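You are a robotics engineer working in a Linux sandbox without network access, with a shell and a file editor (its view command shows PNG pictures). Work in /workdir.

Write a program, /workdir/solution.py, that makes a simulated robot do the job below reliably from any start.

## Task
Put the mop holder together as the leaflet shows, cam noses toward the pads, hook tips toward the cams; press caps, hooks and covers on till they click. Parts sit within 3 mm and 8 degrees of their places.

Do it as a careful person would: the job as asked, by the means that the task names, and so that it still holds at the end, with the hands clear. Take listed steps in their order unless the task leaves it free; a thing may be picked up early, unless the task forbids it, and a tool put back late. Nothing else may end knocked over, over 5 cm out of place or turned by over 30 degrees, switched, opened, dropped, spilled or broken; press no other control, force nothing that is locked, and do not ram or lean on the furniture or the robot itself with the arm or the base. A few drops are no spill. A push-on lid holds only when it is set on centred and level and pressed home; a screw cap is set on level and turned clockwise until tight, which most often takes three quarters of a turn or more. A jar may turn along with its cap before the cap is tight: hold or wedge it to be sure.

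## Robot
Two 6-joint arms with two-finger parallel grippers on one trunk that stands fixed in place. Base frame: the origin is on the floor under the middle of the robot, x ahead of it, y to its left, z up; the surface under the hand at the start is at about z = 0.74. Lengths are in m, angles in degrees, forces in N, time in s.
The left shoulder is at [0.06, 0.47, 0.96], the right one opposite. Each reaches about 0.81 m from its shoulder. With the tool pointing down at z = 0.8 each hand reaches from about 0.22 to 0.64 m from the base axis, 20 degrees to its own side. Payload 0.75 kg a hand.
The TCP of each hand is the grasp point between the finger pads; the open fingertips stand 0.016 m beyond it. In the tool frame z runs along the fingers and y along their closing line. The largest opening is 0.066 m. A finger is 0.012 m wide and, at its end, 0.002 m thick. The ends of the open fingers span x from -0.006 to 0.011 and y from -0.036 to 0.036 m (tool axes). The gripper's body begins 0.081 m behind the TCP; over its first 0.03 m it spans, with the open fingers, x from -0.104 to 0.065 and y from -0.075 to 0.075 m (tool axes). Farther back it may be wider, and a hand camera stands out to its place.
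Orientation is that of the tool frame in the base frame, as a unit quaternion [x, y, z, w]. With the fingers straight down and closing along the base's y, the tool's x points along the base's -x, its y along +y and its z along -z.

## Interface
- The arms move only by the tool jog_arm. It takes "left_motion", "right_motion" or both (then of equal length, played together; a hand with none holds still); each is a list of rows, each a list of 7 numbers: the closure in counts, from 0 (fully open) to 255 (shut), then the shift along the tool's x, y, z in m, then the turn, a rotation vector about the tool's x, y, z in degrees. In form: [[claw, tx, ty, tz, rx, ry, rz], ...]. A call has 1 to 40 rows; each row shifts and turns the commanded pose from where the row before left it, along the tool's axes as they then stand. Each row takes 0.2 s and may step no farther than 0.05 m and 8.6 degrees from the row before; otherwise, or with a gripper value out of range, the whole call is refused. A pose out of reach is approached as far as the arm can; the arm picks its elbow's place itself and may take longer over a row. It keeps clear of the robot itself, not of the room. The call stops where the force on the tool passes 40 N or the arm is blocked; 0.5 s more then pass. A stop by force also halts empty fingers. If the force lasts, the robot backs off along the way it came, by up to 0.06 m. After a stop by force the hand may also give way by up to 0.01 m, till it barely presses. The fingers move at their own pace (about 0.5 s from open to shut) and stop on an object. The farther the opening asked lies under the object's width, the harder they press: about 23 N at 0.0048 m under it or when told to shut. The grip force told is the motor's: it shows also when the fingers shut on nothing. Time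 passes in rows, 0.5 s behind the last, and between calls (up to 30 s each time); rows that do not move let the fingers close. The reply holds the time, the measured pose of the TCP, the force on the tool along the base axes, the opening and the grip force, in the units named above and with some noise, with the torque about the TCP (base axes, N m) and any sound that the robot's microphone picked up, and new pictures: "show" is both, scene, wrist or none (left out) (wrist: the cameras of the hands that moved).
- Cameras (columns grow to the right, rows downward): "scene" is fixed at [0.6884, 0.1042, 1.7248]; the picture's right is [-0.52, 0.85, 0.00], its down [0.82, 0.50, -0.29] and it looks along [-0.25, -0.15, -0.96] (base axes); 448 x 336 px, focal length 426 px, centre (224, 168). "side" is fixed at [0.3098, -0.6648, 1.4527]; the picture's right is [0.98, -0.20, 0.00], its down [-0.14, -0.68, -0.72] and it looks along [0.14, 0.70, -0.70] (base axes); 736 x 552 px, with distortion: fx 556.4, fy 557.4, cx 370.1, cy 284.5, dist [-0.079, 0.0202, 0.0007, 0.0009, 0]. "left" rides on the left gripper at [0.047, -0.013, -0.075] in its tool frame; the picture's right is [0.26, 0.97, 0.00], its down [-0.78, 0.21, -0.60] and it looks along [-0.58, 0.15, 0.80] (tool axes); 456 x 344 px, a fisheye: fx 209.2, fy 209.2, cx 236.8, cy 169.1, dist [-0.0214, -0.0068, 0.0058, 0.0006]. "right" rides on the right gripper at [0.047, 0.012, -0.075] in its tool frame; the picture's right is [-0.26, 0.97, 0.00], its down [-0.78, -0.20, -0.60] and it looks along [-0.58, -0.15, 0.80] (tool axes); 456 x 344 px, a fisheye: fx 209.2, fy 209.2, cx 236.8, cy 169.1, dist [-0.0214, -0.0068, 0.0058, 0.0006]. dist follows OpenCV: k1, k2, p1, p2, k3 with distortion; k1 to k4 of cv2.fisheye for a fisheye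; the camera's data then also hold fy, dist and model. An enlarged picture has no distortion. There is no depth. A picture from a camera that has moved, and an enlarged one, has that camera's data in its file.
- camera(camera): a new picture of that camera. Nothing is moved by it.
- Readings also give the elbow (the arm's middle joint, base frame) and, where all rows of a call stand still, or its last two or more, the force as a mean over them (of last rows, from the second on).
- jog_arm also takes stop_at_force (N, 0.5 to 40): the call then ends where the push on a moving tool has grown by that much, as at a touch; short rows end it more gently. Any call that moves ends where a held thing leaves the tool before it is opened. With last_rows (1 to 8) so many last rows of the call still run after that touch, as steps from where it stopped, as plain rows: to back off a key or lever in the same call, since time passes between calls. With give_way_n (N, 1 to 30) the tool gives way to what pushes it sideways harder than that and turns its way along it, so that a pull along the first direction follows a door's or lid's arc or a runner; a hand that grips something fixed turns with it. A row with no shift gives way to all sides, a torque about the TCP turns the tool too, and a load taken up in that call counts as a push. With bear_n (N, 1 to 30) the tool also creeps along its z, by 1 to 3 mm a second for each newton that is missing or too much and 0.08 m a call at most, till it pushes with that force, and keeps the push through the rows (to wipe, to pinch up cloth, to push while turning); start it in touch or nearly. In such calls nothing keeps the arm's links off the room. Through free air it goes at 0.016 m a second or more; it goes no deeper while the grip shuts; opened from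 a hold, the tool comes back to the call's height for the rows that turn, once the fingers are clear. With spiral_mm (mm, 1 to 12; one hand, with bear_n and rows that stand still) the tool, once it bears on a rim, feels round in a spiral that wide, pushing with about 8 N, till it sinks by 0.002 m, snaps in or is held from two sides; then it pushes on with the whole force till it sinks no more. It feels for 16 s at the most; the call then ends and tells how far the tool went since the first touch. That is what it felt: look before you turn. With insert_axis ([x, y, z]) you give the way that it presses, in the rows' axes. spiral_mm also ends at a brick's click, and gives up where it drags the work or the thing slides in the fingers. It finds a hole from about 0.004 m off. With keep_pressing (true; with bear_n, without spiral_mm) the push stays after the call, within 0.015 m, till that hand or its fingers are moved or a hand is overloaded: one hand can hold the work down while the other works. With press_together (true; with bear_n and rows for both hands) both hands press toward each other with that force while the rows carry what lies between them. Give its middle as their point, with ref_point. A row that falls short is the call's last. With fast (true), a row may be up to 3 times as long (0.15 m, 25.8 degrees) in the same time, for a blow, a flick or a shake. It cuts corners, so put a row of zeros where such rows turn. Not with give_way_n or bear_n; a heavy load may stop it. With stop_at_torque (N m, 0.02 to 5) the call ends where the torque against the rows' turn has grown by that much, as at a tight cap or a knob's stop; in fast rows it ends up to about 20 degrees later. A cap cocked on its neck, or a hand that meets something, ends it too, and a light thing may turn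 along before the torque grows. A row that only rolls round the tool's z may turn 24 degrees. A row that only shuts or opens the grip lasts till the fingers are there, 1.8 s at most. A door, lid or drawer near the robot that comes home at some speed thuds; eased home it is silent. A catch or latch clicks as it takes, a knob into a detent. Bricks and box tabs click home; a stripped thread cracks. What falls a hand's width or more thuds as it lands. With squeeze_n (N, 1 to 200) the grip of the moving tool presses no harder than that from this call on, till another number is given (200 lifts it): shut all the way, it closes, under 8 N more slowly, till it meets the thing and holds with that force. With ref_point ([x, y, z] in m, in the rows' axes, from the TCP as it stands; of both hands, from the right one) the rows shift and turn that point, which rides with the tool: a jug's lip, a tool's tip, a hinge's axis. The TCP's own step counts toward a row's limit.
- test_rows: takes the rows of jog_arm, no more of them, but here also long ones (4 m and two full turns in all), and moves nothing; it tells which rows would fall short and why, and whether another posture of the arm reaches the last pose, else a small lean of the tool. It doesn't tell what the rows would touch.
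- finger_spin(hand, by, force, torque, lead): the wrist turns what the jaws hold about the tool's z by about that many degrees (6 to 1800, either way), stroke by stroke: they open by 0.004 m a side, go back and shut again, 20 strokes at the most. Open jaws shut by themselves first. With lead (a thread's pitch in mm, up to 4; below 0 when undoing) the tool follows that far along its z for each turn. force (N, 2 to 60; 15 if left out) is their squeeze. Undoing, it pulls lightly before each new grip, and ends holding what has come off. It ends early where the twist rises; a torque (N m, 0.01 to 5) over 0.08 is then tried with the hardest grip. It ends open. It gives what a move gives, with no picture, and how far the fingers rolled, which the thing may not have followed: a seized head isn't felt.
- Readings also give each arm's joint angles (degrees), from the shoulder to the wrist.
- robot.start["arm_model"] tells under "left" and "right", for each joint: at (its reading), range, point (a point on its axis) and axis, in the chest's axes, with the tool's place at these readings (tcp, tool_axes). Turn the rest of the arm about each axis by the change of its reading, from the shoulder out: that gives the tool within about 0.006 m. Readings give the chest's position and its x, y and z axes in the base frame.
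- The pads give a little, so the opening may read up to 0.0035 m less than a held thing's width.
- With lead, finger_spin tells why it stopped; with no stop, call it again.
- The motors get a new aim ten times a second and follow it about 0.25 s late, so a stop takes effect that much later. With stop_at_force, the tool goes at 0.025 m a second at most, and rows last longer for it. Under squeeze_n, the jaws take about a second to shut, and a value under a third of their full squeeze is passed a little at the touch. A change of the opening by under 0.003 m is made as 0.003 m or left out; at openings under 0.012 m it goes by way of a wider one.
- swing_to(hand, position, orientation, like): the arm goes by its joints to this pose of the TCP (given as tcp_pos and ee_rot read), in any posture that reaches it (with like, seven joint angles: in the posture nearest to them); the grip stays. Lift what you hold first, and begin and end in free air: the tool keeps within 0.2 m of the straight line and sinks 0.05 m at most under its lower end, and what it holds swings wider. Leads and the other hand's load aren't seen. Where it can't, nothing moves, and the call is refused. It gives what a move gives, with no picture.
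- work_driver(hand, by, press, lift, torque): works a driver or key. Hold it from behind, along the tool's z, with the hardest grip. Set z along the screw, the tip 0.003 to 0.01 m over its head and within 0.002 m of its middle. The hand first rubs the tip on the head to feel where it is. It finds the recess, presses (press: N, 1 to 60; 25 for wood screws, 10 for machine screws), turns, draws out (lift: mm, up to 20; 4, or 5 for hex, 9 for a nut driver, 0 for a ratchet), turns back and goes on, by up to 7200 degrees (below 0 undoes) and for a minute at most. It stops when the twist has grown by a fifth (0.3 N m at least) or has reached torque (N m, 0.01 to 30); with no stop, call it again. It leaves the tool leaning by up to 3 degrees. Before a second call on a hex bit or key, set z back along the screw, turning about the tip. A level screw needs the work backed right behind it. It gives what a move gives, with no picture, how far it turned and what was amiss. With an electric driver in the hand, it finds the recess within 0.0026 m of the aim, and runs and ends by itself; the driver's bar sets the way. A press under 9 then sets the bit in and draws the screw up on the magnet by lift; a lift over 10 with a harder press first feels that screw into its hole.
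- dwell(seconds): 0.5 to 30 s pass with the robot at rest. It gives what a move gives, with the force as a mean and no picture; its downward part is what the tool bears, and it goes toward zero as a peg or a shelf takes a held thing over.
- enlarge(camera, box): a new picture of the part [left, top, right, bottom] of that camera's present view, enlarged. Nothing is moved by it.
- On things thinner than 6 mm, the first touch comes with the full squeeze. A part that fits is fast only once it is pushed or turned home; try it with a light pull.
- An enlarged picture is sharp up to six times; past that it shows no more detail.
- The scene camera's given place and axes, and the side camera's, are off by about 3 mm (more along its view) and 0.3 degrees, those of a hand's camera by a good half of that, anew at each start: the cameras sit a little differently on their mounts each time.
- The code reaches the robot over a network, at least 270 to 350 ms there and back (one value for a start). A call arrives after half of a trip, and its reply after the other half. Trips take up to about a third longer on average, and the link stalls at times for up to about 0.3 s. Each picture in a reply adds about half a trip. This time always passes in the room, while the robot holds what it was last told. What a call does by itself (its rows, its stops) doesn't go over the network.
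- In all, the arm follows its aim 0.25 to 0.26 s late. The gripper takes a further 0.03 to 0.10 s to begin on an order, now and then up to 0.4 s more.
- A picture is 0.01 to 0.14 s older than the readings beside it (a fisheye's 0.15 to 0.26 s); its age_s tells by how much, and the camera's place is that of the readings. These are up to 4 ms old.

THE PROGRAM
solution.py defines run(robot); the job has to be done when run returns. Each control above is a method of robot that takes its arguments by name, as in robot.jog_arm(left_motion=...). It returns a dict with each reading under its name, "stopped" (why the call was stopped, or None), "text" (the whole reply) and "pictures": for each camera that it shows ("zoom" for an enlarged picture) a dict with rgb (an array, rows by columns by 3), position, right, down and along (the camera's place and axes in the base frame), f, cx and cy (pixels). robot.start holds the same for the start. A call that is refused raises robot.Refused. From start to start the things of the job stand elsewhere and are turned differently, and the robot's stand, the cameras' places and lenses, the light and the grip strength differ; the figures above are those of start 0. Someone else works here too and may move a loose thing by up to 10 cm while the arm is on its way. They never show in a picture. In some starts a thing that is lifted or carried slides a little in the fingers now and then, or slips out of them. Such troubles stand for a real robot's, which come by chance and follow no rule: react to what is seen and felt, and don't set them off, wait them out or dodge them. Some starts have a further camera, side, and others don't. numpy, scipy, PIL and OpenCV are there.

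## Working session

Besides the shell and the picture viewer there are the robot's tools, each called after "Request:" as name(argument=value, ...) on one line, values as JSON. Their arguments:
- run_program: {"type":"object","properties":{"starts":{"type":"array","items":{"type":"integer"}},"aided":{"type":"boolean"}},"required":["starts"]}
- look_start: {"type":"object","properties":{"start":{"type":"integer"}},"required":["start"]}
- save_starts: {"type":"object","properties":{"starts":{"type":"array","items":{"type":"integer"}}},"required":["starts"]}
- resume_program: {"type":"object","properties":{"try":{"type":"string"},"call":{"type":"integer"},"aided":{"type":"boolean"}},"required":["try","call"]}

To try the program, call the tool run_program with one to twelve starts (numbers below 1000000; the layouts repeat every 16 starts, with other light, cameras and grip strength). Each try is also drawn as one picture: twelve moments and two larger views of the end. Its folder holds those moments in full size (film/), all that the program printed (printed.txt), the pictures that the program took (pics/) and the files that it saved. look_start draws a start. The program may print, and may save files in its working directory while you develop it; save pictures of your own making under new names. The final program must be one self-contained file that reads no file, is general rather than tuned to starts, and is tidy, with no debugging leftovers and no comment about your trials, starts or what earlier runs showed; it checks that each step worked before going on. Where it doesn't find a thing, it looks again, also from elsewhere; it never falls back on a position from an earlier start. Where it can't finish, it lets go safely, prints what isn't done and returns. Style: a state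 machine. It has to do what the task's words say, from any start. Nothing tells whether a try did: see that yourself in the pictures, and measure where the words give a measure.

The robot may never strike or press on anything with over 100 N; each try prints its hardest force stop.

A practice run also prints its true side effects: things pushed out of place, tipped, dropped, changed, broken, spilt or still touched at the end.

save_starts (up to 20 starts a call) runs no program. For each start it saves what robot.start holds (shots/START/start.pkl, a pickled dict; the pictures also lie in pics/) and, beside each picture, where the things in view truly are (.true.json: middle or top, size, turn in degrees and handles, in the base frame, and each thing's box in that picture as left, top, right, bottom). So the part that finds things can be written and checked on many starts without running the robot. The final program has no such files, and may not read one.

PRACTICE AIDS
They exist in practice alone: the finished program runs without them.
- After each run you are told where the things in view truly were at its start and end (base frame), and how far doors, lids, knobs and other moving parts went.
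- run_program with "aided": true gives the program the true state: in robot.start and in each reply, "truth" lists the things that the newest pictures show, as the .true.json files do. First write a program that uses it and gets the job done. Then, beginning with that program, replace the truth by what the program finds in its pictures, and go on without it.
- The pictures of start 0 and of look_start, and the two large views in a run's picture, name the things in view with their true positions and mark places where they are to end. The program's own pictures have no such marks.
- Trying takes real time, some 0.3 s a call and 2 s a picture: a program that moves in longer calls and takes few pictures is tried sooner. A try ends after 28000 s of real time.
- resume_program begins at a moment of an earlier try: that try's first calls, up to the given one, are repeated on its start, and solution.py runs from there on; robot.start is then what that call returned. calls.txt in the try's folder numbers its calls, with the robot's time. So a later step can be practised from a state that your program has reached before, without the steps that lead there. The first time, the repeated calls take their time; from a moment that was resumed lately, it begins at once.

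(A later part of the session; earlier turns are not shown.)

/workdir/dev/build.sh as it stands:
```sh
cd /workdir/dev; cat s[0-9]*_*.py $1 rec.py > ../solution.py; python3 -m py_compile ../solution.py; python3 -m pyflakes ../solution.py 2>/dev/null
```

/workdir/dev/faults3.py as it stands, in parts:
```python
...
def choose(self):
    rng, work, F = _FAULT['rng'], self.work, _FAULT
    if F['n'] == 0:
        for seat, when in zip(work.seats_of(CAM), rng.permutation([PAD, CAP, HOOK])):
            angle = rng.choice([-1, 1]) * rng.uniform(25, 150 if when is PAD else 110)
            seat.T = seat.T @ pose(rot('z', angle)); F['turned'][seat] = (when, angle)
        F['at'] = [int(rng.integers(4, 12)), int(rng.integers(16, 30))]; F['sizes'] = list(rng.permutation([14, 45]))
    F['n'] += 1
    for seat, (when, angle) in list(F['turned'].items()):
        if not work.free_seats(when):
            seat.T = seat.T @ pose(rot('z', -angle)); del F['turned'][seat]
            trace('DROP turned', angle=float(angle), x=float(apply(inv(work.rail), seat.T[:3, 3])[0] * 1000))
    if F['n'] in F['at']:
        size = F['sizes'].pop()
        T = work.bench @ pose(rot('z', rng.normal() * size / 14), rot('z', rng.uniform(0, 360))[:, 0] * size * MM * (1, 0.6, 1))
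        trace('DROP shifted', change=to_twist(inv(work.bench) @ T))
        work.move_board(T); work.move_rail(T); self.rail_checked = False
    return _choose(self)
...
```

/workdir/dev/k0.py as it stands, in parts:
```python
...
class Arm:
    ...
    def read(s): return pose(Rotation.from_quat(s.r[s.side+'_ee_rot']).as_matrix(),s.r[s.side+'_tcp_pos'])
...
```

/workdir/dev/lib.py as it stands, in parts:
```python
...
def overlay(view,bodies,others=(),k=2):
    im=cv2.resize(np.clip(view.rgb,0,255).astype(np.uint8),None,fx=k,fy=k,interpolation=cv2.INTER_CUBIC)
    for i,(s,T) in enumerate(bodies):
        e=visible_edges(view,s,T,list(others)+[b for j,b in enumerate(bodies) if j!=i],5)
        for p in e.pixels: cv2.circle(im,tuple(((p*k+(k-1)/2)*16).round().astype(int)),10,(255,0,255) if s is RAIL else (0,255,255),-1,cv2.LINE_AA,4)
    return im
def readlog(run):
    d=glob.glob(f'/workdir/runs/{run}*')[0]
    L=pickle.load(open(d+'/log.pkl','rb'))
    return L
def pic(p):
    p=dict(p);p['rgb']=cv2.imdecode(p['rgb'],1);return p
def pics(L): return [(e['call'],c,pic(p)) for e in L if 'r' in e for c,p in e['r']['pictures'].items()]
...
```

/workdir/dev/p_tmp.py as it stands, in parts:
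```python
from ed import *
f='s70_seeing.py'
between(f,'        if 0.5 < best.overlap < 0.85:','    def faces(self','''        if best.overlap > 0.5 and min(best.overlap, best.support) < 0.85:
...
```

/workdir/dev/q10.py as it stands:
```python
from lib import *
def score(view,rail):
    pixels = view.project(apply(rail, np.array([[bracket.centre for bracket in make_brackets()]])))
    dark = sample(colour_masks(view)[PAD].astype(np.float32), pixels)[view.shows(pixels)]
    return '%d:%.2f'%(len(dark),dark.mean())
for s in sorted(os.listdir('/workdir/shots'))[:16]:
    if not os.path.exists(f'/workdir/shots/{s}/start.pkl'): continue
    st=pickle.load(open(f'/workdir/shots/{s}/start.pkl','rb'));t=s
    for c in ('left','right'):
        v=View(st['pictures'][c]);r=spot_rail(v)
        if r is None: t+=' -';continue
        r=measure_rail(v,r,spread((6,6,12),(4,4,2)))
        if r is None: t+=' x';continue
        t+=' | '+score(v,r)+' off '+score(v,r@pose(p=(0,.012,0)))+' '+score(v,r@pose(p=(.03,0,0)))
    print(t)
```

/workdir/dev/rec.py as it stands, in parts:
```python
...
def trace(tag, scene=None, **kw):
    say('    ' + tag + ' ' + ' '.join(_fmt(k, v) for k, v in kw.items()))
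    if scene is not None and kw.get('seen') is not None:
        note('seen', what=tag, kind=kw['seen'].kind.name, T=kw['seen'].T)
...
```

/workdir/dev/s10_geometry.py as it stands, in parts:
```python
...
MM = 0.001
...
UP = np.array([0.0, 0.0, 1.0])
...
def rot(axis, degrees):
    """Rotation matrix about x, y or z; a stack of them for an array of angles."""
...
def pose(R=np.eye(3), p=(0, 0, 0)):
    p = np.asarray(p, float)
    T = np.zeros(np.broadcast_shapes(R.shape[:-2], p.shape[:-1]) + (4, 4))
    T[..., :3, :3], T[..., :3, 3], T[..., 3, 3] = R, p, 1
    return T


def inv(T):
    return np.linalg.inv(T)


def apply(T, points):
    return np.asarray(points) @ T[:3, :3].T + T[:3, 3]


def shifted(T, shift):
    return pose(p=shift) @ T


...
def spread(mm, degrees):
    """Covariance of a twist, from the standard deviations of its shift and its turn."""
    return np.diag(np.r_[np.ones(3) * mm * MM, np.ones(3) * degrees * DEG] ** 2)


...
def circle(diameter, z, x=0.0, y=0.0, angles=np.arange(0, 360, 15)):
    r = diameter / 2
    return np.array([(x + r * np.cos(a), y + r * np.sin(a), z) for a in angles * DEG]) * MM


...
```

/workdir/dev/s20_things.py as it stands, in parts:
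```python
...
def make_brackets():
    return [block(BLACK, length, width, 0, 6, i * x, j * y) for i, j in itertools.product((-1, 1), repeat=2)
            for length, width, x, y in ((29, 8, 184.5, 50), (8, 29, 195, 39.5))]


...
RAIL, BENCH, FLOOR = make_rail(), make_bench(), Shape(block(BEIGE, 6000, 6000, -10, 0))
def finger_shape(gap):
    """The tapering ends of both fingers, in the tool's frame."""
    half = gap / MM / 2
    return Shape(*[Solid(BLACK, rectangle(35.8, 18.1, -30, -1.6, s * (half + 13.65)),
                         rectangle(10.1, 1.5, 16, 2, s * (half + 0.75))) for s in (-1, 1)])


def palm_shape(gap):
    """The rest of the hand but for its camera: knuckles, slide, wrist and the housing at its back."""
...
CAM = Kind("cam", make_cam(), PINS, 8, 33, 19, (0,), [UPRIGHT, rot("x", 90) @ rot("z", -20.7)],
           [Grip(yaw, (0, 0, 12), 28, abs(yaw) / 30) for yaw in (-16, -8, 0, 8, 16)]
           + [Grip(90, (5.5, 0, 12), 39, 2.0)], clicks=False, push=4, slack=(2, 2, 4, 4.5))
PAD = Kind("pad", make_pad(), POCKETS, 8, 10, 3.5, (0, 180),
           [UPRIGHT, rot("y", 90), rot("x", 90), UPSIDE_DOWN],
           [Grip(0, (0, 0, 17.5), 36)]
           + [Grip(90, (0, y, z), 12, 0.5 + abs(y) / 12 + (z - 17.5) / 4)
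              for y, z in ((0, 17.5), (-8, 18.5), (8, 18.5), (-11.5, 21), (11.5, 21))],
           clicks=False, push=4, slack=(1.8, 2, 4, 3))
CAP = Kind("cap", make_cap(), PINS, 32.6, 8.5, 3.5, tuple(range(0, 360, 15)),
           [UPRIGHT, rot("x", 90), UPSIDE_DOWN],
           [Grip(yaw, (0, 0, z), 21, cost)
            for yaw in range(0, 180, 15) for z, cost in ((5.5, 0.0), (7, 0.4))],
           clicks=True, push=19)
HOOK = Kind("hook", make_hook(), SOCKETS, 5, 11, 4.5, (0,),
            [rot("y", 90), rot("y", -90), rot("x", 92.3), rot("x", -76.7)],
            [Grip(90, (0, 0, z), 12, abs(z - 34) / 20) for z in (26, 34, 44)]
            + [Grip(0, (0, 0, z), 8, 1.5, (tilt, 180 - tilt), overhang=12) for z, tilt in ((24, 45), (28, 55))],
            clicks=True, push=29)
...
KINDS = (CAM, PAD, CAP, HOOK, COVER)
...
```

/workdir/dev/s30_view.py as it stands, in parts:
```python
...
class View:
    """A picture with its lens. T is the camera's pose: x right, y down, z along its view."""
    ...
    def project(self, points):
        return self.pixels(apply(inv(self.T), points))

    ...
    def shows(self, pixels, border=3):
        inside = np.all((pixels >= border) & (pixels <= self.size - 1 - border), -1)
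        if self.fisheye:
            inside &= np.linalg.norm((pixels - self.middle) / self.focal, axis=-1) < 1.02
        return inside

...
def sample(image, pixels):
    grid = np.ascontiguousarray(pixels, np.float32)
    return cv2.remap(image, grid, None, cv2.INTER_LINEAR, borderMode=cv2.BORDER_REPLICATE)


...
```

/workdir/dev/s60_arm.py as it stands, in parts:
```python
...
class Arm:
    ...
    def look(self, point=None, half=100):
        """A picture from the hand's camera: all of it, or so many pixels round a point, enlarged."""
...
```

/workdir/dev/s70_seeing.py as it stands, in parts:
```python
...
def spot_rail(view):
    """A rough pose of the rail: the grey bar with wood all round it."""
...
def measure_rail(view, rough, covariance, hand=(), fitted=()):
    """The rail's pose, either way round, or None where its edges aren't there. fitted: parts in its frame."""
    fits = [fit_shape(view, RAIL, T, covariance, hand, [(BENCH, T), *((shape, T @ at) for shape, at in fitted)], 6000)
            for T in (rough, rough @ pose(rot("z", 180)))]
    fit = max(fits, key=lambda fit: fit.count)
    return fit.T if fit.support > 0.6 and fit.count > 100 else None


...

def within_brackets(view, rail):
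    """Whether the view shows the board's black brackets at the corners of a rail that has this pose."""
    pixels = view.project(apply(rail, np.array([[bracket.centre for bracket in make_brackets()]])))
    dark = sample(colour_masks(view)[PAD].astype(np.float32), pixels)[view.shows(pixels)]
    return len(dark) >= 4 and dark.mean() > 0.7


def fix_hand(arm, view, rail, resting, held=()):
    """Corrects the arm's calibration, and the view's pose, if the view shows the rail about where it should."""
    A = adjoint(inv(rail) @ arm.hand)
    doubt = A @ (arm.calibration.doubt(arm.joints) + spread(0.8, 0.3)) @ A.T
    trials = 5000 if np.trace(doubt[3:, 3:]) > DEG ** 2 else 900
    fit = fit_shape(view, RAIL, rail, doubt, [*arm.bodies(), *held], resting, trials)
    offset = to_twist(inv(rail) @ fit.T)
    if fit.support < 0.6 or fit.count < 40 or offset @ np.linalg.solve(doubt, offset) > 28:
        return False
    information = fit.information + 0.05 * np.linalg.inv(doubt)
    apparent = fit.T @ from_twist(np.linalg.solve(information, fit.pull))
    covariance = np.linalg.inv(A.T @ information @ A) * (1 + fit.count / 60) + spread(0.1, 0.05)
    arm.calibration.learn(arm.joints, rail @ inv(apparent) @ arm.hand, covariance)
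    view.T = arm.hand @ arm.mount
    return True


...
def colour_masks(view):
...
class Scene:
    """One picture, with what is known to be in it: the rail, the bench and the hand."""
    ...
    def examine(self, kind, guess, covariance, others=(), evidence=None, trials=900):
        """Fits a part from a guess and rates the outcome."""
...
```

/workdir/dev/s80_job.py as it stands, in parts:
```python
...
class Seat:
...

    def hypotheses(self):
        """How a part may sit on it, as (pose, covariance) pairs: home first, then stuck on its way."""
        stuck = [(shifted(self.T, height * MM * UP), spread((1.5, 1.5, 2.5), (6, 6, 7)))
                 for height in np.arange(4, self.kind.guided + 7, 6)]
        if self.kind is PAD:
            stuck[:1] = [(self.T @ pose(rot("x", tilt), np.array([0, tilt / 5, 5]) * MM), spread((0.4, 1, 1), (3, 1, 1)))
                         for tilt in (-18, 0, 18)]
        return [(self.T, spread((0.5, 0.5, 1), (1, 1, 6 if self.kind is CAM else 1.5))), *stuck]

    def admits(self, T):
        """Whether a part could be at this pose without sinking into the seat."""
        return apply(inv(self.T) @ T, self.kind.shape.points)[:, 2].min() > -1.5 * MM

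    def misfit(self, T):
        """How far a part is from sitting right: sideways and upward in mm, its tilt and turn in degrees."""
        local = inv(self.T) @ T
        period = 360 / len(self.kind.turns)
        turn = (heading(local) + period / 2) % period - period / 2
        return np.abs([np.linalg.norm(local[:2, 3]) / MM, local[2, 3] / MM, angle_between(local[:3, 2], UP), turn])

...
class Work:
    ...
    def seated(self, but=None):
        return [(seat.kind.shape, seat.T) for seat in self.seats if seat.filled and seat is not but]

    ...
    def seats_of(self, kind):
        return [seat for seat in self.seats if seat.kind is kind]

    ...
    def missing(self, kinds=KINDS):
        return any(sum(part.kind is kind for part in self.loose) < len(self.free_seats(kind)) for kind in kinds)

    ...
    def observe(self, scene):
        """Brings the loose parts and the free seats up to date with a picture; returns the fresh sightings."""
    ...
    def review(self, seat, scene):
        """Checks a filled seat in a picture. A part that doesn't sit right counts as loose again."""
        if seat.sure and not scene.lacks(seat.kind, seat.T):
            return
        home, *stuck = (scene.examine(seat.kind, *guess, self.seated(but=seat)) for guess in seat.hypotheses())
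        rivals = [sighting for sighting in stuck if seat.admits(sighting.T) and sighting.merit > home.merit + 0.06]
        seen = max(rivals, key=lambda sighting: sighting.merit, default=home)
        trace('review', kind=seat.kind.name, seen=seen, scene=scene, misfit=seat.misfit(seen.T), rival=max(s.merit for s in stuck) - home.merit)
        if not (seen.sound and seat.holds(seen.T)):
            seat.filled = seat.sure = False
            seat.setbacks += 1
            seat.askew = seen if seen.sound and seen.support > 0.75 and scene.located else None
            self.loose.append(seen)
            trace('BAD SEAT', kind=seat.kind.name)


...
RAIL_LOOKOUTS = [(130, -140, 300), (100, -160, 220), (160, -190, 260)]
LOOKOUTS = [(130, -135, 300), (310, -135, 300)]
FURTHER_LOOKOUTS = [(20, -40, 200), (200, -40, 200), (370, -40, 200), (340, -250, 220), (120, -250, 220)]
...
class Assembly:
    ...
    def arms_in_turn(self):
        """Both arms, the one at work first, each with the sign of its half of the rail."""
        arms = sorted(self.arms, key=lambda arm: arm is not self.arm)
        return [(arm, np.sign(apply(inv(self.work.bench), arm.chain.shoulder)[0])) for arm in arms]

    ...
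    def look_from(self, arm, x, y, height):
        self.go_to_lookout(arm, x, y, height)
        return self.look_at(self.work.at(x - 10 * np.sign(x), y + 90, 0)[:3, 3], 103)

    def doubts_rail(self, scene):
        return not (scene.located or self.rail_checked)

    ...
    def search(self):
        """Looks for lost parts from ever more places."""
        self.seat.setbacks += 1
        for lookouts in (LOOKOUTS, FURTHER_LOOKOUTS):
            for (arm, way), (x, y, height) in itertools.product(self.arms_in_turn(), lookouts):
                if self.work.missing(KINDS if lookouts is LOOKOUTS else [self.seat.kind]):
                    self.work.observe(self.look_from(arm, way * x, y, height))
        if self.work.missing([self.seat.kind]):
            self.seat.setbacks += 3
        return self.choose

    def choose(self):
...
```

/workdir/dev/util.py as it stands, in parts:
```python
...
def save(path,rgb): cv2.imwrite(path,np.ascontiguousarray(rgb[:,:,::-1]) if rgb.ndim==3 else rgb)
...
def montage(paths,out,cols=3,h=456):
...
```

```bash
cd /workdir/dev; cat > q11.py <<'EOF'
from lib import *
ims=[]
for run,call in (('029_start224',175),('029_start227',741),('029_start233',254),('029_start233',485),('029_start236',259),('029_start236',533)):
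    L=readlog(run)
    P=[(c,n,p) for c,n,p in pics(L) if abs(c-call)<=1 and n!='zoom']
    if not P: print(run,call,'none');continue
    c,n,p=P[0]
    lk=[e for e in L if e['tag']=='look' and e['call']<=c][-1]
    v=View(p,lk['white']);v.T=lk['hand']@lk['mount']
    r=spot_rail(v); 
    if r is None: print('no spot');continue
    r=measure_rail(v,r,spread(6,(4,1,2)))
    if r is None: print('no meas');continue
    pixels = v.project(apply(r, np.array([[b.centre for b in make_brackets()]])))
    lvl=v.smooth.mean(-1)
    print(run,call,np.percentile(lvl,75),sample(lvl,pixels).round(),v.shows(pixels).astype(int),sample(colour_masks(v)[PAD].astype(np.float32),pixels).round(1))
    im=overlay(v,[(RAIL,r)])
    for u in pixels[0]: cv2.circle(im,tuple((u*2).round().astype(int)),3,(255,0,0),-1)
    ims.append(im)
save(montage(ims[:4],2),'/tmp/a.png') if False else cv2.imwrite('/tmp/a.png',np.vstack([np.hstack(ims[:2]),np.hstack(ims[2:4])])[:,:,::-1])
EOF
OMP_NUM_THREADS=1 python3 q11.py
```

```text
029_start224 175 135.32007 [[ 69.  63.  74.  72.  73. 135.  92. 148.]] [[1 1 1 1 1 1 1 1]] [[1. 1. 0. 0. 0. 0. 0. 0.]]
029_start227 741 132.00636 [[ 70. 116.  84. 124.  67.  70.  83.  73.]] [[1 1 1 1 1 1 1 1]] [[0.  0.  0.  0.  0.7 0.  0.  0. ]]
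029_start233 254 141.49103 [[ 79.  77.  74.  76.  84. 132.  89. 146.]] [[1 1 1 1 1 1 1 1]] [[0.  0.  0.5 0.7 0.  0.  0.  0. ]]
029_start233 485 137.86818 [[ 73.  71.  71.  71.  81. 125.  84. 133.]] [[1 1 1 1 1 1 1 1]] [[0.2 0.5 1.  0.9 0.  0.  0.  0. ]]
029_start236 259 174.25249 [[ 86. 125.  84. 142. 106. 102. 103. 104.]] [[1 1 1 1 1 1 1 1]] [[0.9 0.  1.  0.  0.  0.  0.  0. ]]
029_start236 533 185.16351 [[100.  97. 110. 101. 102. 177. 132. 184.]] [[1 1 1 1 1 1 1 1]] [[0. 0. 0. 0. 0. 0. 0. 0.]]
```

View /tmp/a.png

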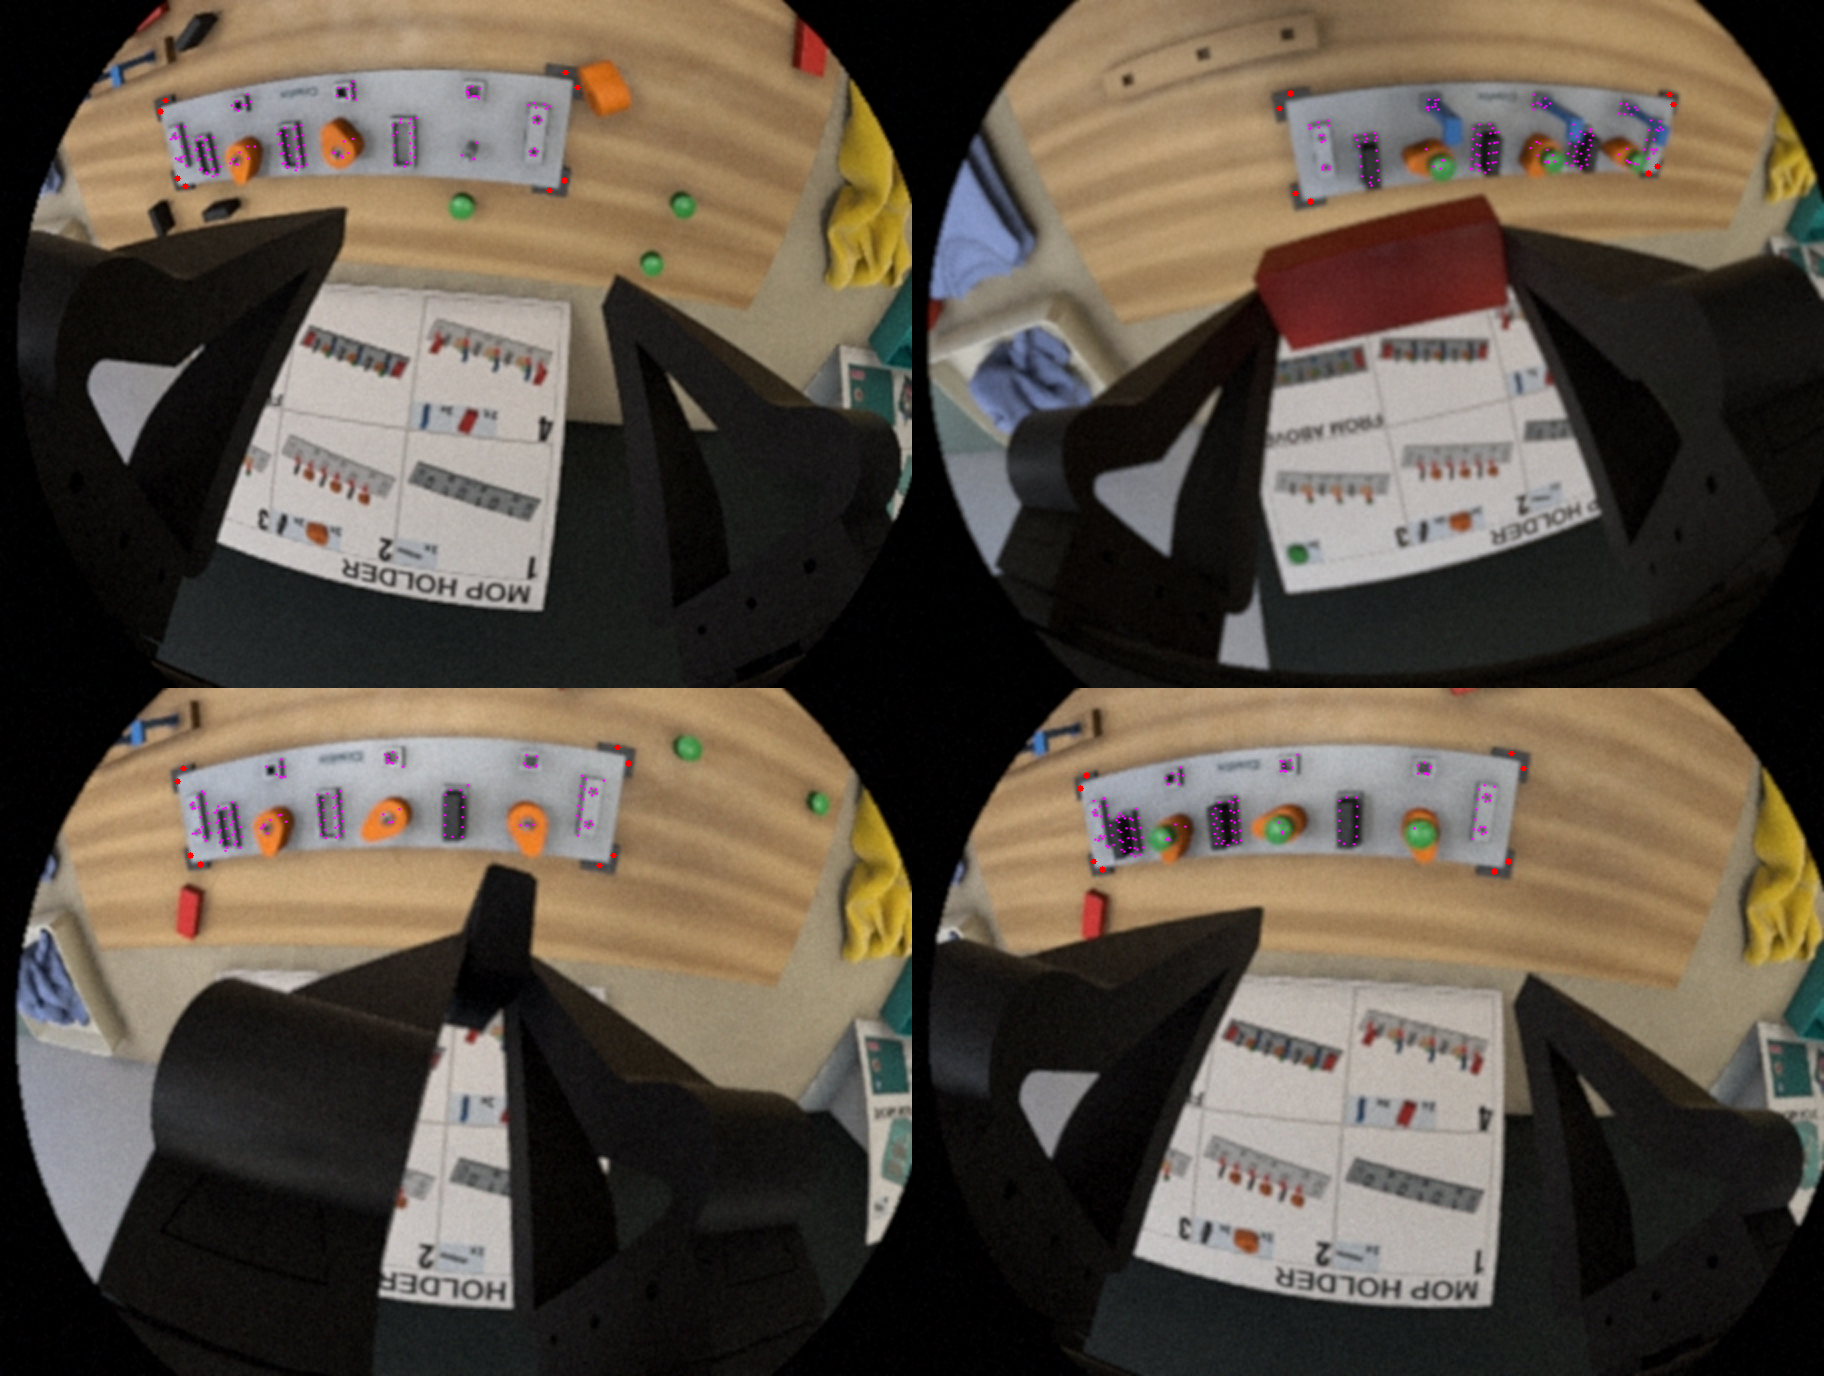

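```bash
cd /workdir/dev; python3 - <<'EOF'
import re
s=open('s70_seeing.py').read()
a=s.index('def within_brackets');b=s.index('def fix_hand')
s=s[:a]+'''def within_brackets(view, rail):
    """Whether the view shows the board's dark brackets at the corners of a rail that has this pose."""
    tops = view.project(apply(rail, np.array([[bracket.centre * (1, 1, 2) for bracket in make_brackets()]])))
    level = view.smooth.mean(-1)
    dark = sample(level, tops)[view.shows(tops)] < 0.7 * np.percentile(level, 75)
    return len(dark) >= 4 and dark.mean() > 0.7


'''+s[b:]
open('s70_seeing.py','w').write(s)
s=open('q10.py').read()
a=s.index('    pixels =');b=s.index("    return '%d")
s=s[:a]+'''    tops = view.project(apply(rail, np.array([[bracket.centre * (1, 1, 2) for bracket in make_brackets()]])))
    level = view.smooth.mean(-1)
    dark = sample(level, tops)[view.shows(tops)] < 0.7 * np.percentile(level, 75)
'''+s[b:]
open('q10.py','w').write(s)
s=open('q11.py').read()
s=s.replace("b.centre for","b.centre*(1,1,2) for").replace("print(run,call,np","print(run,call,within_brackets(v,r),np")
open('q11.py','w').write(s)
EOF
OMP_NUM_THREADS=1 python3 q11.py;OMP_NUM_THREADS=1 python3 q10.py
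```

```text
029_start224 175 True 135.32007 [[ 69.  63.  75.  72.  73. 102.  88. 118.]] [[1 1 1 1 1 1 1 1]] [[1. 1. 0. 0. 0. 0. 0. 0.]]
029_start227 741 True 132.00636 [[ 72. 104.  80. 110.  69.  71.  79.  73.]] [[1 1 1 1 1 1 1 1]] [[0.  0.  0.  0.  0.2 0.  0.  0. ]]
029_start233 254 True 141.49103 [[ 79.  76.  72.  74.  87. 103.  85. 112.]] [[1 1 1 1 1 1 1 1]] [[0.  0.  0.9 0.9 0.  0.  0.  0. ]]
029_start233 485 True 137.86818 [[ 72.  69.  71.  72.  81.  98.  80. 106.]] [[1 1 1 1 1 1 1 1]] [[0.5 1.  1.  0.5 0.  0.  0.  0. ]]
029_start236 259 True 174.25249 [[ 87.  91.  82. 104. 106. 103. 103. 103.]] [[1 1 1 1 1 1 1 1]] [[1.  0.5 1.  0.3 0.  0.  0.  0. ]]
029_start236 533 True 185.16351 [[101.  98. 103. 101. 103. 145. 127. 152.]] [[1 1 1 1 1 1 1 1]] [[0. 0. 0. 0. 0. 0. 0. 0.]]
0 x x
1 | 8:0.62 off 8:0.12 6:0.00 | 8:0.88 off 8:0.50 8:0.50
10 - | 8:0.88 off 8:0.50 8:0.50
11 x x
12 | 8:0.75 off 8:0.12 8:0.00 | 8:1.00 off 8:0.38 8:0.25
13 | 4:1.00 off 4:0.75 4:0.00 x
14 x | 8:0.88 off 8:0.25 8:0.00
15 x x
2 - | 8:0.88 off 8:0.50 8:0.62
3 x x
4 - x
5 x x
6 | 4:1.00 off 4:0.75 4:0.50 | 8:1.00 off 8:0.62 8:0.50
7 | 8:0.75 off 8:0.12 6:0.00 x
8 | 6:0.83 off 6:0.83 4:0.50 | 8:0.75 off 8:0.50 8:0.75
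9 | 8:0.75 off 8:0.12 8:0.00 | 8:0.88 off 8:0.38 8:0.38
```

```bash
cd /workdir/dev; python3 - <<'EOF'
s=open('s80_job.py').read()
old=s[s.index('    def hypotheses(self):'):s.index('    def admits(self, T):')]
new='''    def hypotheses(self):
        """How a part may sit on it, as (pose, covariance) pairs: home first, then stuck, tilted or turned."""
        amiss = [(shifted(self.T, height * MM * UP), spread((1.5, 1.5, 2.5), (6, 6, 7)))
                 for height in np.arange(4, self.kind.guided + 7, 6)]
        if self.kind is PAD:
            amiss[:1] = [(self.T @ pose(rot("x", tilt), (0, tilt / 5 * MM, 5 * MM)), spread((0.4, 1, 1), (3, 1, 1)))
                         for tilt in (-18, 0, 18)]
        if self.kind is CAM:
            amiss += [(self.T @ pose(rot("z", turn)), spread((0.5, 0.5, 1), (1, 1, 12))) for turn in range(30, 331, 30)]
        return [(self.T, spread((0.5, 0.5, 1), (1, 1, 6 if self.kind is CAM else 1.5))), *amiss]

'''
s=s.replace(old,new)
s=s.replace("home, *stuck = (scene","home, *amiss = (scene").replace("for sighting in stuck if seat.admits","for sighting in amiss if seat.admits").replace("for s in stuck) - home","for s in amiss) - home")
old=s[s.index('        for lookouts in (LOOKOUTS, FURTHER_LOOKOUTS):'):s.index('        if self.work.missing([self.seat.kind]):\n            self.seat.setbacks += 3')]
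new='''        for lookouts in (LOOKOUTS, FURTHER_LOOKOUTS):
            for (arm, way), (x, y, height) in itertools.product(self.arms_in_turn(), lookouts):
                if self.work.missing(KINDS if lookouts is LOOKOUTS else [self.seat.kind]):
                    scene = self.look_from(arm, way * x, y, height)
                    if (x, y, height) in RAIL_LOOKOUTS and self.doubts_rail(scene):
                        return self.refind_rail
                    self.work.observe(scene)
'''
s=s.replace(old,new)
open('s80_job.py','w').write(s)
EOF
cat q9.py | head -30; cat q7.py | head -30; cat snaps.py
```

```text
from lib import *
from multiprocessing import Pool
def one(run):
    out=[]
    for e in readlog(run):
        if e['tag']=='look' and np.abs(e['hand']-e['hand0']).max()>0:
            t=to_twist(inv(e['hand0'])@e['hand']);out.append((run,e['call'],t@np.linalg.solve(e['doubt']+spread(.8,.3),t),t@np.linalg.solve(e['doubt'],t),t*U))
    return out
if __name__=='__main__':
    runs=[os.path.basename(d) for r in ('023','024','026','027','028') for d in sorted(glob.glob(f'/workdir/runs/{r}_*')) if os.path.exists(d+'/log.pkl')]
    with Pool(2) as p: R=sum(p.map(one,runs,1),[])
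    N=[r for r in R if r[0]!='028_start215'];c=np.array([r[2] for r in N]);print(len(c),np.percentile(c,[50,90,99,99.9,100]))
    for r in sorted(N,key=lambda r:-r[2])[:12]: print(r[0],r[1],'%.1f %.1f'%r[2:4],r[4])
    print([(r[1],round(r[2])) for r in R if r[0]=='028_start215' and r[1]>323])
from lib import *
A=pickle.load(open('/tmp/q6.pkl','rb'))
def decide(r,div,pen,flat,thr):
    ex=r['ex'];C=[Sighting(k,T,o,s,v,I/div) for T,o,s,v,I in r['C']]
    seen=max(C,key=lambda s:s.merit+flat*(s is C[0])-pen*np.linalg.norm(apply(s.T,k.shape.points)-apply(ex,k.shape.points),axis=1).max()/MM)
    if not seen.sound: return ex
    T,chi=seen.weighed_against(ex,r['st'])
    if chi>thr: T=seen.weighed_against(ex,r['sl'])[0]
    return T
for k in (CAM,CAP,HOOK,COVER):
  for cfg in [(1,.009,0,14),(1,.009,.1,14),(4,.009,.1,14),(4,.009,.1,10)]:
    t='%5s %s'%(k.name,cfg)
    for name,s in (('nom',0),('slid',1)):
        R=[r for r in A if r['kind']==k.name and r['slid']==s]
        X=np.array([to_twist(inv(r['true'])@decide(r,*cfg))*U for r in R]);lat=np.hypot(X[:,0],X[:,1]);z=np.abs(X[:,2]);a=np.linalg.norm(X[:,3:5 if k is CAP else 6],axis=1)
        t+='  | %s lat %.2f >2.5: %4.1f%%  z>4: %4.1f%%  a %.1f >6: %4.1f%%'%(name,np.sqrt((lat**2).mean()),100*(lat>2.5).mean(),100*(z>4).mean(),np.sqrt((a**2).mean()),100*(a>6).mean())
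    print(t)
import sys,glob,re
for d in sorted(glob.glob(f'/workdir/runs/{sys.argv[1]}*')):
    o=[];k=None;st=None;pend=False
    for l in open(d+'/trace.txt'):
        w=l.split()
        if w[2]=='APPROACH': k=w[3]
        if w[2] in('INSERT','PRESS'): st=w[2][0]
        if w[2]=='PRESS': o.append('P')
        if w[2]=='MISS': o.append('miss-'+k)
        if w[2]=='BAD': o.append('BAD-'+w[-1][5:])
        if w[2] in('RECOVER','SEARCH','STRAIGHTEN','MAKE_ROOM'): o.append(w[2]+'@'+w[0])
        if 'HEARD' in l and 'STOP None' not in l: o.append('STOP')
        if 'HEARD' in l and 'HEARD None' not in l: pend=w[3]
        if pend and w[2] in('push','ease','in'):
            m=re.search(r'newtons=(\d+) height=(\S+) force=\[(.*)\]',l);o.append('%s:%s%s'%(k,'' if pend=='snap' else pend,(m.group(1)+'/'+m.group(3).split()[-1]) if m else w[2]));pend=False
    print(d.split('/')[-1],' '.join(o))
```

```bash
cd /workdir/dev; cat > q12.py <<'EOF'
from lib import *
from multiprocessing import Pool
KN={k.name:k for k in KINDS}
def one(run):
    L=readlog(run);out=[];look=None;P={}
    for e in L:
        if 'r' in e and e['r']['pictures']: last=e
        if e['tag']=='look': look=e;lp=last
        if e['tag']=='seen' and e['what']=='review' and e['kind']=='cam':
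            v=View(pic(lp['r']['pictures']['zoom']),look['white']);v.T=look['hand']@look['mount']
            sc=Scene(v,look['rail'],look['rail'],[(finger_shape(look['gap']),look['hand']),(palm_shape(look['gap']),look['hand'])],True)
            w=Work(look['rail']);seat=min(w.seats_of(CAM),key=lambda s:np.linalg.norm(s.T[:3,3]-e['T'][:3,3]))
            others=[(KN[k].shape,T) for k,T in look['seated'] if not(k=='cam' and np.linalg.norm(T[:3,3]-seat.T[:3,3])<.01)]
            t=time.time()
            home,*am=[sc.examine(CAM,*g,others) for g in seat.hypotheses()]
            t=time.time()-t
            best=max([s for s in am[4:] if seat.admits(s.T)],key=lambda s:s.merit,default=home)
            out.append((run,e['call'],round(apply(inv(w.rail),seat.T[:3,3])[0]*1000),home.merit,seat.misfit(home.T)[3],best.merit,seat.misfit(best.T)[3],best.sound,best.support,t))
    return out
if __name__=='__main__':
    runs=[os.path.basename(d) for r in sys.argv[1:] for d in sorted(glob.glob(f'/workdir/runs/{r}*'))]
    with Pool(2) as p: R=sum(p.map(one,runs,1),[])
    print(len(R),'time',np.mean([r[-1] for r in R]))
    d=np.array([r[5]-r[3] for r in R if r[6]>5]);print(np.percentile(d,[50,90,95,99]))
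    for r in R:
        if r[5]>r[3]-0.02 and r[6]>4.5: print('%s %d x%d home %.2f/%.0f turned %.2f/%.0f %s s%.2f'%r[:-1])
EOF
OMP_NUM_THREADS=1 python3 q12.py 028; OMP_NUM_THREADS=1 python3 q12.py 029_start233 029_start227 | head -50
```

```text
163 time 0.767454214622638
[-0.    0.07  0.28  0.48]
028_start208 776 x80 home 1.34/2 turned 1.35/5 True s0.92
028_start211 702 x-120 home 1.50/21 turned 1.48/26 True s0.97
028_start211 708 x80 home 1.33/2 turned 1.40/5 True s0.94
028_start211 762 x80 home 1.39/2 turned 1.40/5 True s0.92
028_start212 795 x-20 home 1.32/2 turned 1.38/57 True s0.93
028_start215 299 x80 home 1.15/1 turned 1.68/88 True s1.00
028_start215 501 x80 home 1.57/2 turned 1.58/5 True s1.00
028_start220 493 x-120 home 1.53/1 turned 1.53/5 True s0.96
028_start220 768 x-20 home 1.38/1 turned 1.39/62 True s0.95
028_start221 484 x-20 home 1.55/12 turned 1.55/12 True s0.98
40 time 0.7329338252544403
[0.46 0.61 0.67 0.68]
029_start233 81 x80 home 1.23/6 turned 1.70/84 True s0.99
029_start233 118 x-20 home 1.32/9 turned 1.68/37 True s0.99
029_start233 154 x-120 home 1.22/2 turned 1.69/105 True s0.99
029_start233 322 x80 home 1.16/2 turned 1.68/84 True s1.00
029_start233 328 x-120 home 1.14/3 turned 1.67/104 True s1.00
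029_start233 328 x-20 home 1.65/35 turned 1.65/38 True s1.00
029_start233 352 x-120 home 1.13/4 turned 1.69/104 True s1.00
029_start233 358 x80 home 1.15/3 turned 1.68/84 True s1.00
029_start233 488 x-120 home 0.93/0 turned 1.31/90 True s0.76
029_start233 494 x80 home 0.97/3 turned 1.35/85 True s0.88
029_start233 518 x80 home 0.79/1 turned 1.47/79 True s0.86
029_start233 542 x80 home 0.79/2 turned 1.47/60 True s0.98
029_start233 576 x-120 home 0.95/1 turned 1.33/90 True s0.83
029_start227 78 x80 home 1.71/26 turned 1.71/26 True s0.99
029_start227 116 x-20 home 1.27/9 turned 1.69/54 True s0.99
029_start227 154 x-120 home 1.07/6 turned 1.65/99 True s0.92
029_start227 366 x-120 home 1.10/2 turned 1.67/98 True s1.00
029_start227 366 x-20 home 1.20/3 turned 1.68/53 True s1.00
029_start227 372 x80 home 1.64/25 turned 1.63/28 True s0.98
029_start227 403 x-20 home 1.21/2 turned 1.69/53 True s1.00
029_start227 409 x80 home 1.63/24 turned 1.65/28 True s1.00
029_start227 524 x-20 home 1.01/1 turned 1.42/51 True s0.94
029_start227 530 x80 home 1.51/23 turned 1.52/27 True s0.98
029_start227 560 x-20 home 1.04/0 turned 1.43/53 True s0.95
029_start227 858 x-20 home 0.77/0 turned 1.24/53 False s0.96
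029_start227 931 x-20 home 0.85/7 turned 1.50/48 True s0.97
```

```bash
cd /workdir/dev; python3 - <<'EOF'
s=open('s80_job.py').read()
old=s[s.index('        home, *amiss = (scene'):s.index("        trace('review'")]
new='''        home, *amiss = (scene.examine(seat.kind, *guess, self.seated(but=seat)) for guess in seat.hypotheses())

        def beats_home(sighting):
            """A cap and a hook hide much of a cam, so it takes more to believe that it has turned."""
            margin = 0.2 if seat.kind is CAM and seat.misfit(sighting.T)[1] < 2 else 0.06
            return seat.admits(sighting.T) and sighting.merit > home.merit + margin

        seen = max(filter(beats_home, amiss), key=lambda sighting: sighting.merit, default=home)
'''
s=s.replace(old,new)
open('s80_job.py','w').write(s)
s=open('faults3.py').read()
open('faults4.py','w').write(s.replace("F['at'] = [int(rng.integers(4, 12)), int(rng.integers(16, 30))]","F['at'] = []").replace("rng.permutation([PAD, CAP, HOOK])","rng.permutation([PAD, CAP, PAD])"))
open('faults5.py','w').write(s.replace("zip(work.seats_of(CAM), rng.permutation([PAD, CAP, HOOK]))","[]"))
EOF
cat s50_planning.py
```

```text
# ---------------------------------------------------------------------------
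# Clearances, and planning who takes a part how
# ---------------------------------------------------------------------------

MAX_GAP = 0.066


def gaps_round(span):
    """Openings of the fingers round a part, from the narrowest that will do to the one preferred."""
    return np.minimum(span + np.array([5, 9, 14]) * MM, MAX_GAP)


@functools.lru_cache(maxsize=200)
def surface_points(shape, spacing):
    """Points spread over a shape, about this far apart."""
    points = []
    for solid in shape.solids:
        bottom, top = (0 * ring + ring.mean(0) for ring in solid.rings[[0, -1]])
        for low, high in zip([bottom, *solid.rings], [*solid.rings, top]):
            for ring in np.linspace(low, high, 2 + int(np.abs(high - low).max() / spacing)):
                for a, b in zip(ring, np.roll(ring, -1, 0)):
                    count = 1 + int(np.linalg.norm(b - a) / spacing)
                    points.append(np.linspace(a, b, count, endpoint=False))
    return np.vstack(points)


@functools.lru_cache(maxsize=None)
def hand_points(side, gap_mm):
    """Points on the fingers' ends, and on the rest of the hand."""
    gap = gap_mm * MM
    rest = np.vstack([surface_points(palm_shape(gap), 16 * MM), camera_shape(side).points])
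    return surface_points(finger_shape(gap), 6 * MM), rest[rest[:, 2] > -0.15]


@functools.lru_cache(maxsize=None)
def shallow_pinches(shape):
    """Grasps from all sides across each axis of a shape, and their widths."""
    points, found = surface_points(shape, 2 * MM) - shape.centre, []
    for axes, tilt, flip in itertools.product((UPRIGHT, rot("z", 90), rot("x", 90)), range(0, 360, 10), (0, 180)):
        R = axes @ rot("y", tilt) @ rot("z", flip)
        x, y, z = (points @ R).T / MM
        for aside, depth in itertools.product((-8, 0, 8), (5, 9)):
            level = z.min(initial=np.inf, where=np.abs(x - aside) < 3) + depth
            pinched = y[np.hypot(x - aside, z - level) < 3]
            if len(pinched) and np.ptp(pinched) > np.ptp(y) - 1:
                tcp = shape.centre + R @ (np.array([aside, 0, level]) * MM - PINCH)
                found.append((pose(R, tcp), round(np.ptp(y)) * MM))
    return [np.array(column) for column in zip(*found)]


class Terrain:
    """Heights of all that stands on the table, on a millimetre grid in the bench's frame."""

    CORNER, SIZE = np.array([-760, -480]), np.array([1520, 860])
    WIDENINGS = (1, 4, 14)
    SURROUNDINGS = Shape(block(BLACK, 130, 520, -9, 45, -495, 15), block(BLACK, 200, 520, -9, 150, -660, 15),
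                         block(BLACK, 300, 520, -9, 65, 610, 15))
    PLATFORM = Shape(block(BLACK, 600, 1400, 800, 835, -110, 0))

    def __init__(self, bench, bodies):
        self.to_bench = inv(bench)
        fixed = [(BENCH, bench), (self.SURROUNDINGS, bench), (self.PLATFORM, np.eye(4))]
        outlines = [apply(self.to_bench @ T, solid.points)
                    for shape, T in fixed + bodies for solid in shape.solids]
        behind = (np.arange(self.SIZE[1]) + self.CORNER[1]) * MM - BOARD_HIGH[1]
        self.heights = {}
        for widening in self.WIDENINGS:
            grid = np.full(self.SIZE[::-1], -9 * MM, np.float32)
            for points in sorted(outlines, key=lambda p: p[:, 2].max()):
                hull = cv2.convexHull(np.rint(points[:, :2] / MM - self.CORNER).astype(np.int32))
                top = float(points[:, 2].max())
                cv2.fillConvexPoly(grid, hull, top)
                cv2.polylines(grid, [hull], True, top, 2 * widening)
            leaflet = 1.75 * (behind + (widening - 12) * MM) - 9 * MM
            self.heights[widening] = np.maximum(grid, leaflet[:, None].astype(np.float32))

    def headroom(self, T, points, widening):
        """For each pose, the least height of the points over the terrain, its things widened so."""
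        local = (self.to_bench @ T).astype(np.float32)
        at = local[..., :3, :3] @ points.T.astype(np.float32) + local[..., :3, 3:]
        x, y = (np.clip(at[..., i, :] / MM - self.CORNER[i] + 0.5, 0, self.SIZE[i] - 1).astype(int)
                for i in (0, 1))
        return (at[..., 2, :] - self.heights[widening][y, x]).min(-1)

    def hand_room(self, side, T, gap, roomy=False):
        """How far the hand could sink before it comes too close to something."""
        tips, rest = hand_points(side, int(round(gap / MM)))
        near, far = (4, 14) if roomy else (1, 4)
        return np.minimum(self.headroom(T, tips, near) - (2.0 if roomy else 0.8) * MM,
                          self.headroom(T, rest, far) - (12 if roomy else 4) * MM)

    def openings(self, side, T, span):
        """For each hand pose, how many of the ever wider openings round a part have room."""
        return np.cumprod([self.hand_room(side, T, gap) >= 0 for gap in gaps_round(span)], 0).sum(0)

    def widest_gap(self, side, T, span):
        return gaps_round(span)[max(self.openings(side, T, span) - 1, 0)]

    def crowding(self, side, T, spans, letting_go):
        """Cost of hand poses round a part for lack of room; infinite where the hand would touch something."""
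        cost = np.zeros(len(T))
        by_openings = np.array([np.inf, 0.4, 0.1, 0] if letting_go else [np.inf, 6, 2, 0])
        for span in np.unique(spans):
            same, gap = spans == span, gaps_round(span)[0 if letting_go else -1]
            cost[same] = by_openings[self.openings(side, T[same], span)]
            cost[same] += 1.5 * (self.hand_room(side, T[same], gap, roomy=True) < 0)
        return cost

    def free_spots(self, radius, near, count):
        """Middles of bare patches of the board, those nearest to a point first."""
        bare = (np.abs(self.heights[1]) < 0.5 * MM).astype(np.uint8)
        room = cv2.distanceTransform(bare, cv2.DIST_L2, 5)[::10, ::10] * MM
        rows, columns = np.nonzero(room > radius)
        local = (np.column_stack([columns, rows]) * 10 + self.CORNER) * MM
        spots = apply(inv(self.to_bench), np.column_stack([local, np.zeros(len(local))]))
        merit = np.linalg.norm(spots[:, :2] - near[:2], axis=1) - 3 * np.minimum(room[rows, columns], 0.06)
        chosen = []
        for spot in spots[np.argsort(merit)]:
            if len(chosen) < count and all(np.linalg.norm(spot - other) > 0.045 for other in chosen):
                chosen.append(spot)
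        return chosen


@dataclass
class Plan:
    """The next move of a part: this arm takes it with this grasp, to its seat or to a stopover."""
    arm: object
    grasp: np.ndarray
    width: float
    span: float
    goal: np.ndarray
    final: bool
    cost: float


class Planner:
    """Finds the cheapest chain of moves that brings a part to a seat.

    Where no one grasp of one arm will do, the part is set down on the board in between,
    which hands it to the other arm or turns it over.
    """

    MOVE_COST, SEAT_WEIGHT, MOST_MOVES, MOST_ROLL = 5.0, 2.0, 4, 0.45

    def __init__(self, arms, terrain, kind, seat):
        self.arms, self.terrain, self.kind = arms, terrain, kind
        self.seats = seat @ pose(rot("z", kind.turns))
        between = np.mean([arm.chain.shoulder for arm in arms], 0) + (0.32, 0, 0)
        spots = terrain.free_spots(kind.shape.radius + 12 * MM, between, 4)
        self.stopovers = np.array([kind.lying(rot("z", yaw) @ rest, spot, spot[2]) for spot in spots
                                   for rest in kind.rests for yaw in range(0, 360, 20)]).reshape(-1, 4, 4)

    def hand_cost(self, arm, hands):
        """The postures' cost, and more for fingers that close aslant or hand poses like those that have failed."""
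        cost = posture_cost(arm.calibration, hands) + 6 * np.abs(hands[:, 2, 1])
        for failed in arm.failures:
            near = np.linalg.norm(hands[:, :3, 3] - failed[:3, 3], axis=1) < 15 * MM
            cost += 2.0 * (near & (np.sum(hands[:, :3, :3] * failed[:3, :3], (1, 2)) > 2.85))
        return cost

    def grasp_costs(self, hands, most_roll):
        """The cost for each arm of each hand pose round a part, whatever stands near it."""
        fit = (hands[:, 2, 2] < -0.45) & (np.abs(hands[:, 2, 1]) < most_roll)
        cost = np.full((len(self.arms), len(hands)), np.inf)
        for arm, row in zip(self.arms, cost):
            row[fit] = self.hand_cost(arm, hands[fit])
        return cost

    def add_crowding(self, cost, hands, spans, letting_go=False):
        for arm, row in zip(self.arms, cost):
            fit = np.isfinite(row)
            row[fit] += self.terrain.crowding(arm.side, hands[fit], spans[fit], letting_go)
        return cost

    def pickup_cost(self, start):
        hands = start @ self.kind.grasps
        return self.add_crowding(self.grasp_costs(hands, self.MOST_ROLL), hands, self.kind.spans).min()

    def from_table(self, start, fewest_moves=1):
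        """The first move for a part that lies at start."""
        kind = self.kind
        places = np.vstack([start[None], self.seats, self.stopovers])
        is_seat = np.r_[False, [True] * len(self.seats), [False] * len(self.stopovers)].astype(bool)
        cost = np.array([self.grasp_costs(place @ kind.grasps, 0.12 if number else self.MOST_ROLL)
                         for number, place in enumerate(places)])
        weight = np.where(is_seat, self.SEAT_WEIGHT, 1.0)[:, None, None]
        unchecked = set(range(len(places)))
        while True:
            total, route, (a, g) = self._cheapest(cost * weight, is_seat, fewest_moves)
            if not np.isfinite(total):
                return None
            if not unchecked & set(route):
                return Plan(self.arms[a], kind.grasps[g], kind.widths[g], kind.spans[g], places[route[1]],
                            is_seat[route[1]], total)
            for number in unchecked & set(route):
                unchecked.remove(number)
                self.add_crowding(cost[number], places[number] @ kind.grasps, kind.spans, is_seat[number])

    def _cheapest(self, cost, is_seat, fewest_moves):
        """Total cost, places passed and first (arm, grasp) of the best chain from place 0 to a seat."""
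        flat = cost.reshape(len(cost), -1)
        own = np.tile(self.kind.costs, len(self.arms)) + self.MOVE_COST
        holding, origin = flat[0] + own, np.zeros(flat.shape[1], int)
        best, history = (np.inf, [0], (0, 0)), []
        for _ in range(self.MOST_MOVES):
            if holding.min() >= best[0]:
                break
            arriving = flat + holding
            history.append((origin, arriving.argmin(1)))
            arrived = arriving.min(1)
            end = np.where(is_seat, arrived, np.inf).argmin()
            if is_seat[end] and arrived[end] < best[0] and len(history) >= fewest_moves:
                route = [end]
                for came_from, held_by in reversed(history):
                    hold = held_by[route[0]]
                    route.insert(0, came_from[hold])
                best = arrived[end], route, np.unravel_index(hold, cost.shape[1:])
            leaving = flat + np.where(is_seat, np.inf, arrived)[:, None]
            holding, origin = leaving.min(0) + own, leaving.argmin(0)
        return best

    def from_hand(self, plan, to_seat):
        """Where a part that is held by a plan's grasp can go: to its seat if it may, else to a stopover."""
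        places = np.vstack([self.seats, self.stopovers])
        is_seat = np.arange(len(places)) < len(self.seats)
        hands = shifted(places @ plan.grasp, MM * UP)
        cost = self.hand_cost(plan.arm, hands) + np.where(is_seat, 0 if to_seat else np.inf, 20 - 5 * places[:, 2, 2])
        fit = np.isfinite(cost)
        cost[fit] += self.terrain.crowding(plan.arm.side, hands[fit], np.full(fit.sum(), plan.span), True)
        best = cost.argmin()
        return replace(plan, goal=places[best], final=is_seat[best]) if np.isfinite(cost[best]) else None

    def makeshift(self, start):
        """A move to a stopover by any pinch at all, for a part that can't be taken properly where it lies."""
        grasps, widths = shallow_pinches(self.kind.shape)
        cost = self.add_crowding(self.grasp_costs(start @ grasps, self.MOST_ROLL), start @ grasps, widths)
        cost += np.linalg.norm((grasps @ pose(p=PINCH))[:, :3, 3] - self.kind.shape.centre, axis=1) / (4 * MM)
        cheapest = zip(*np.unravel_index(np.argsort(cost, None)[:min(np.isfinite(cost).sum(), 12)], cost.shape))
        holds = (Plan(self.arms[a], grasps[g], widths[g], widths[g], start, False, cost[a, g]) for a, g in cheapest)
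        return next(filter(None, (self.from_hand(hold, to_seat=False) for hold in holds)), None)


def plan_press(arms, terrain, point):
    """The arm and hand pose with which to press the shut fingers down on a point, or None."""
    options = []
    for arm in arms:
        leans = Rotation.from_rotvec(np.arange(0, 36, 3)[:, None] * DEG * arm.chain.lean_axis(point)).as_matrix()
        R = (leans[:, None] @ rot("z", range(0, 360, 10)) @ rot("y", 180)).reshape(-1, 3, 3)
        hands = pose(R, point - R @ TIPS)
        cost = posture_cost(arm.calibration, hands) + 6 * np.abs(R[:, 2, 0]) + 2 * np.abs(R[:, 2, 1])
        raised = shifted(hands, 5 * MM * UP)
        cost += np.where(terrain.hand_room(arm.side, raised, 0) < 0, np.inf,
                         1.5 * (terrain.hand_room(arm.side, raised, 0, roomy=True) < 0))
        options.append((cost.min(), arm, hands[cost.argmin()]))
    cost, arm, hand = min(options, key=lambda option: option[0])
    return (arm, hand) if np.isfinite(cost) else None
```

```bash
cd /workdir/dev; sh build.sh; mkdir -p bak30; cp s[0-9]*_*.py bak30/; grep -c FAULT ../solution.py
```

```text
0
```

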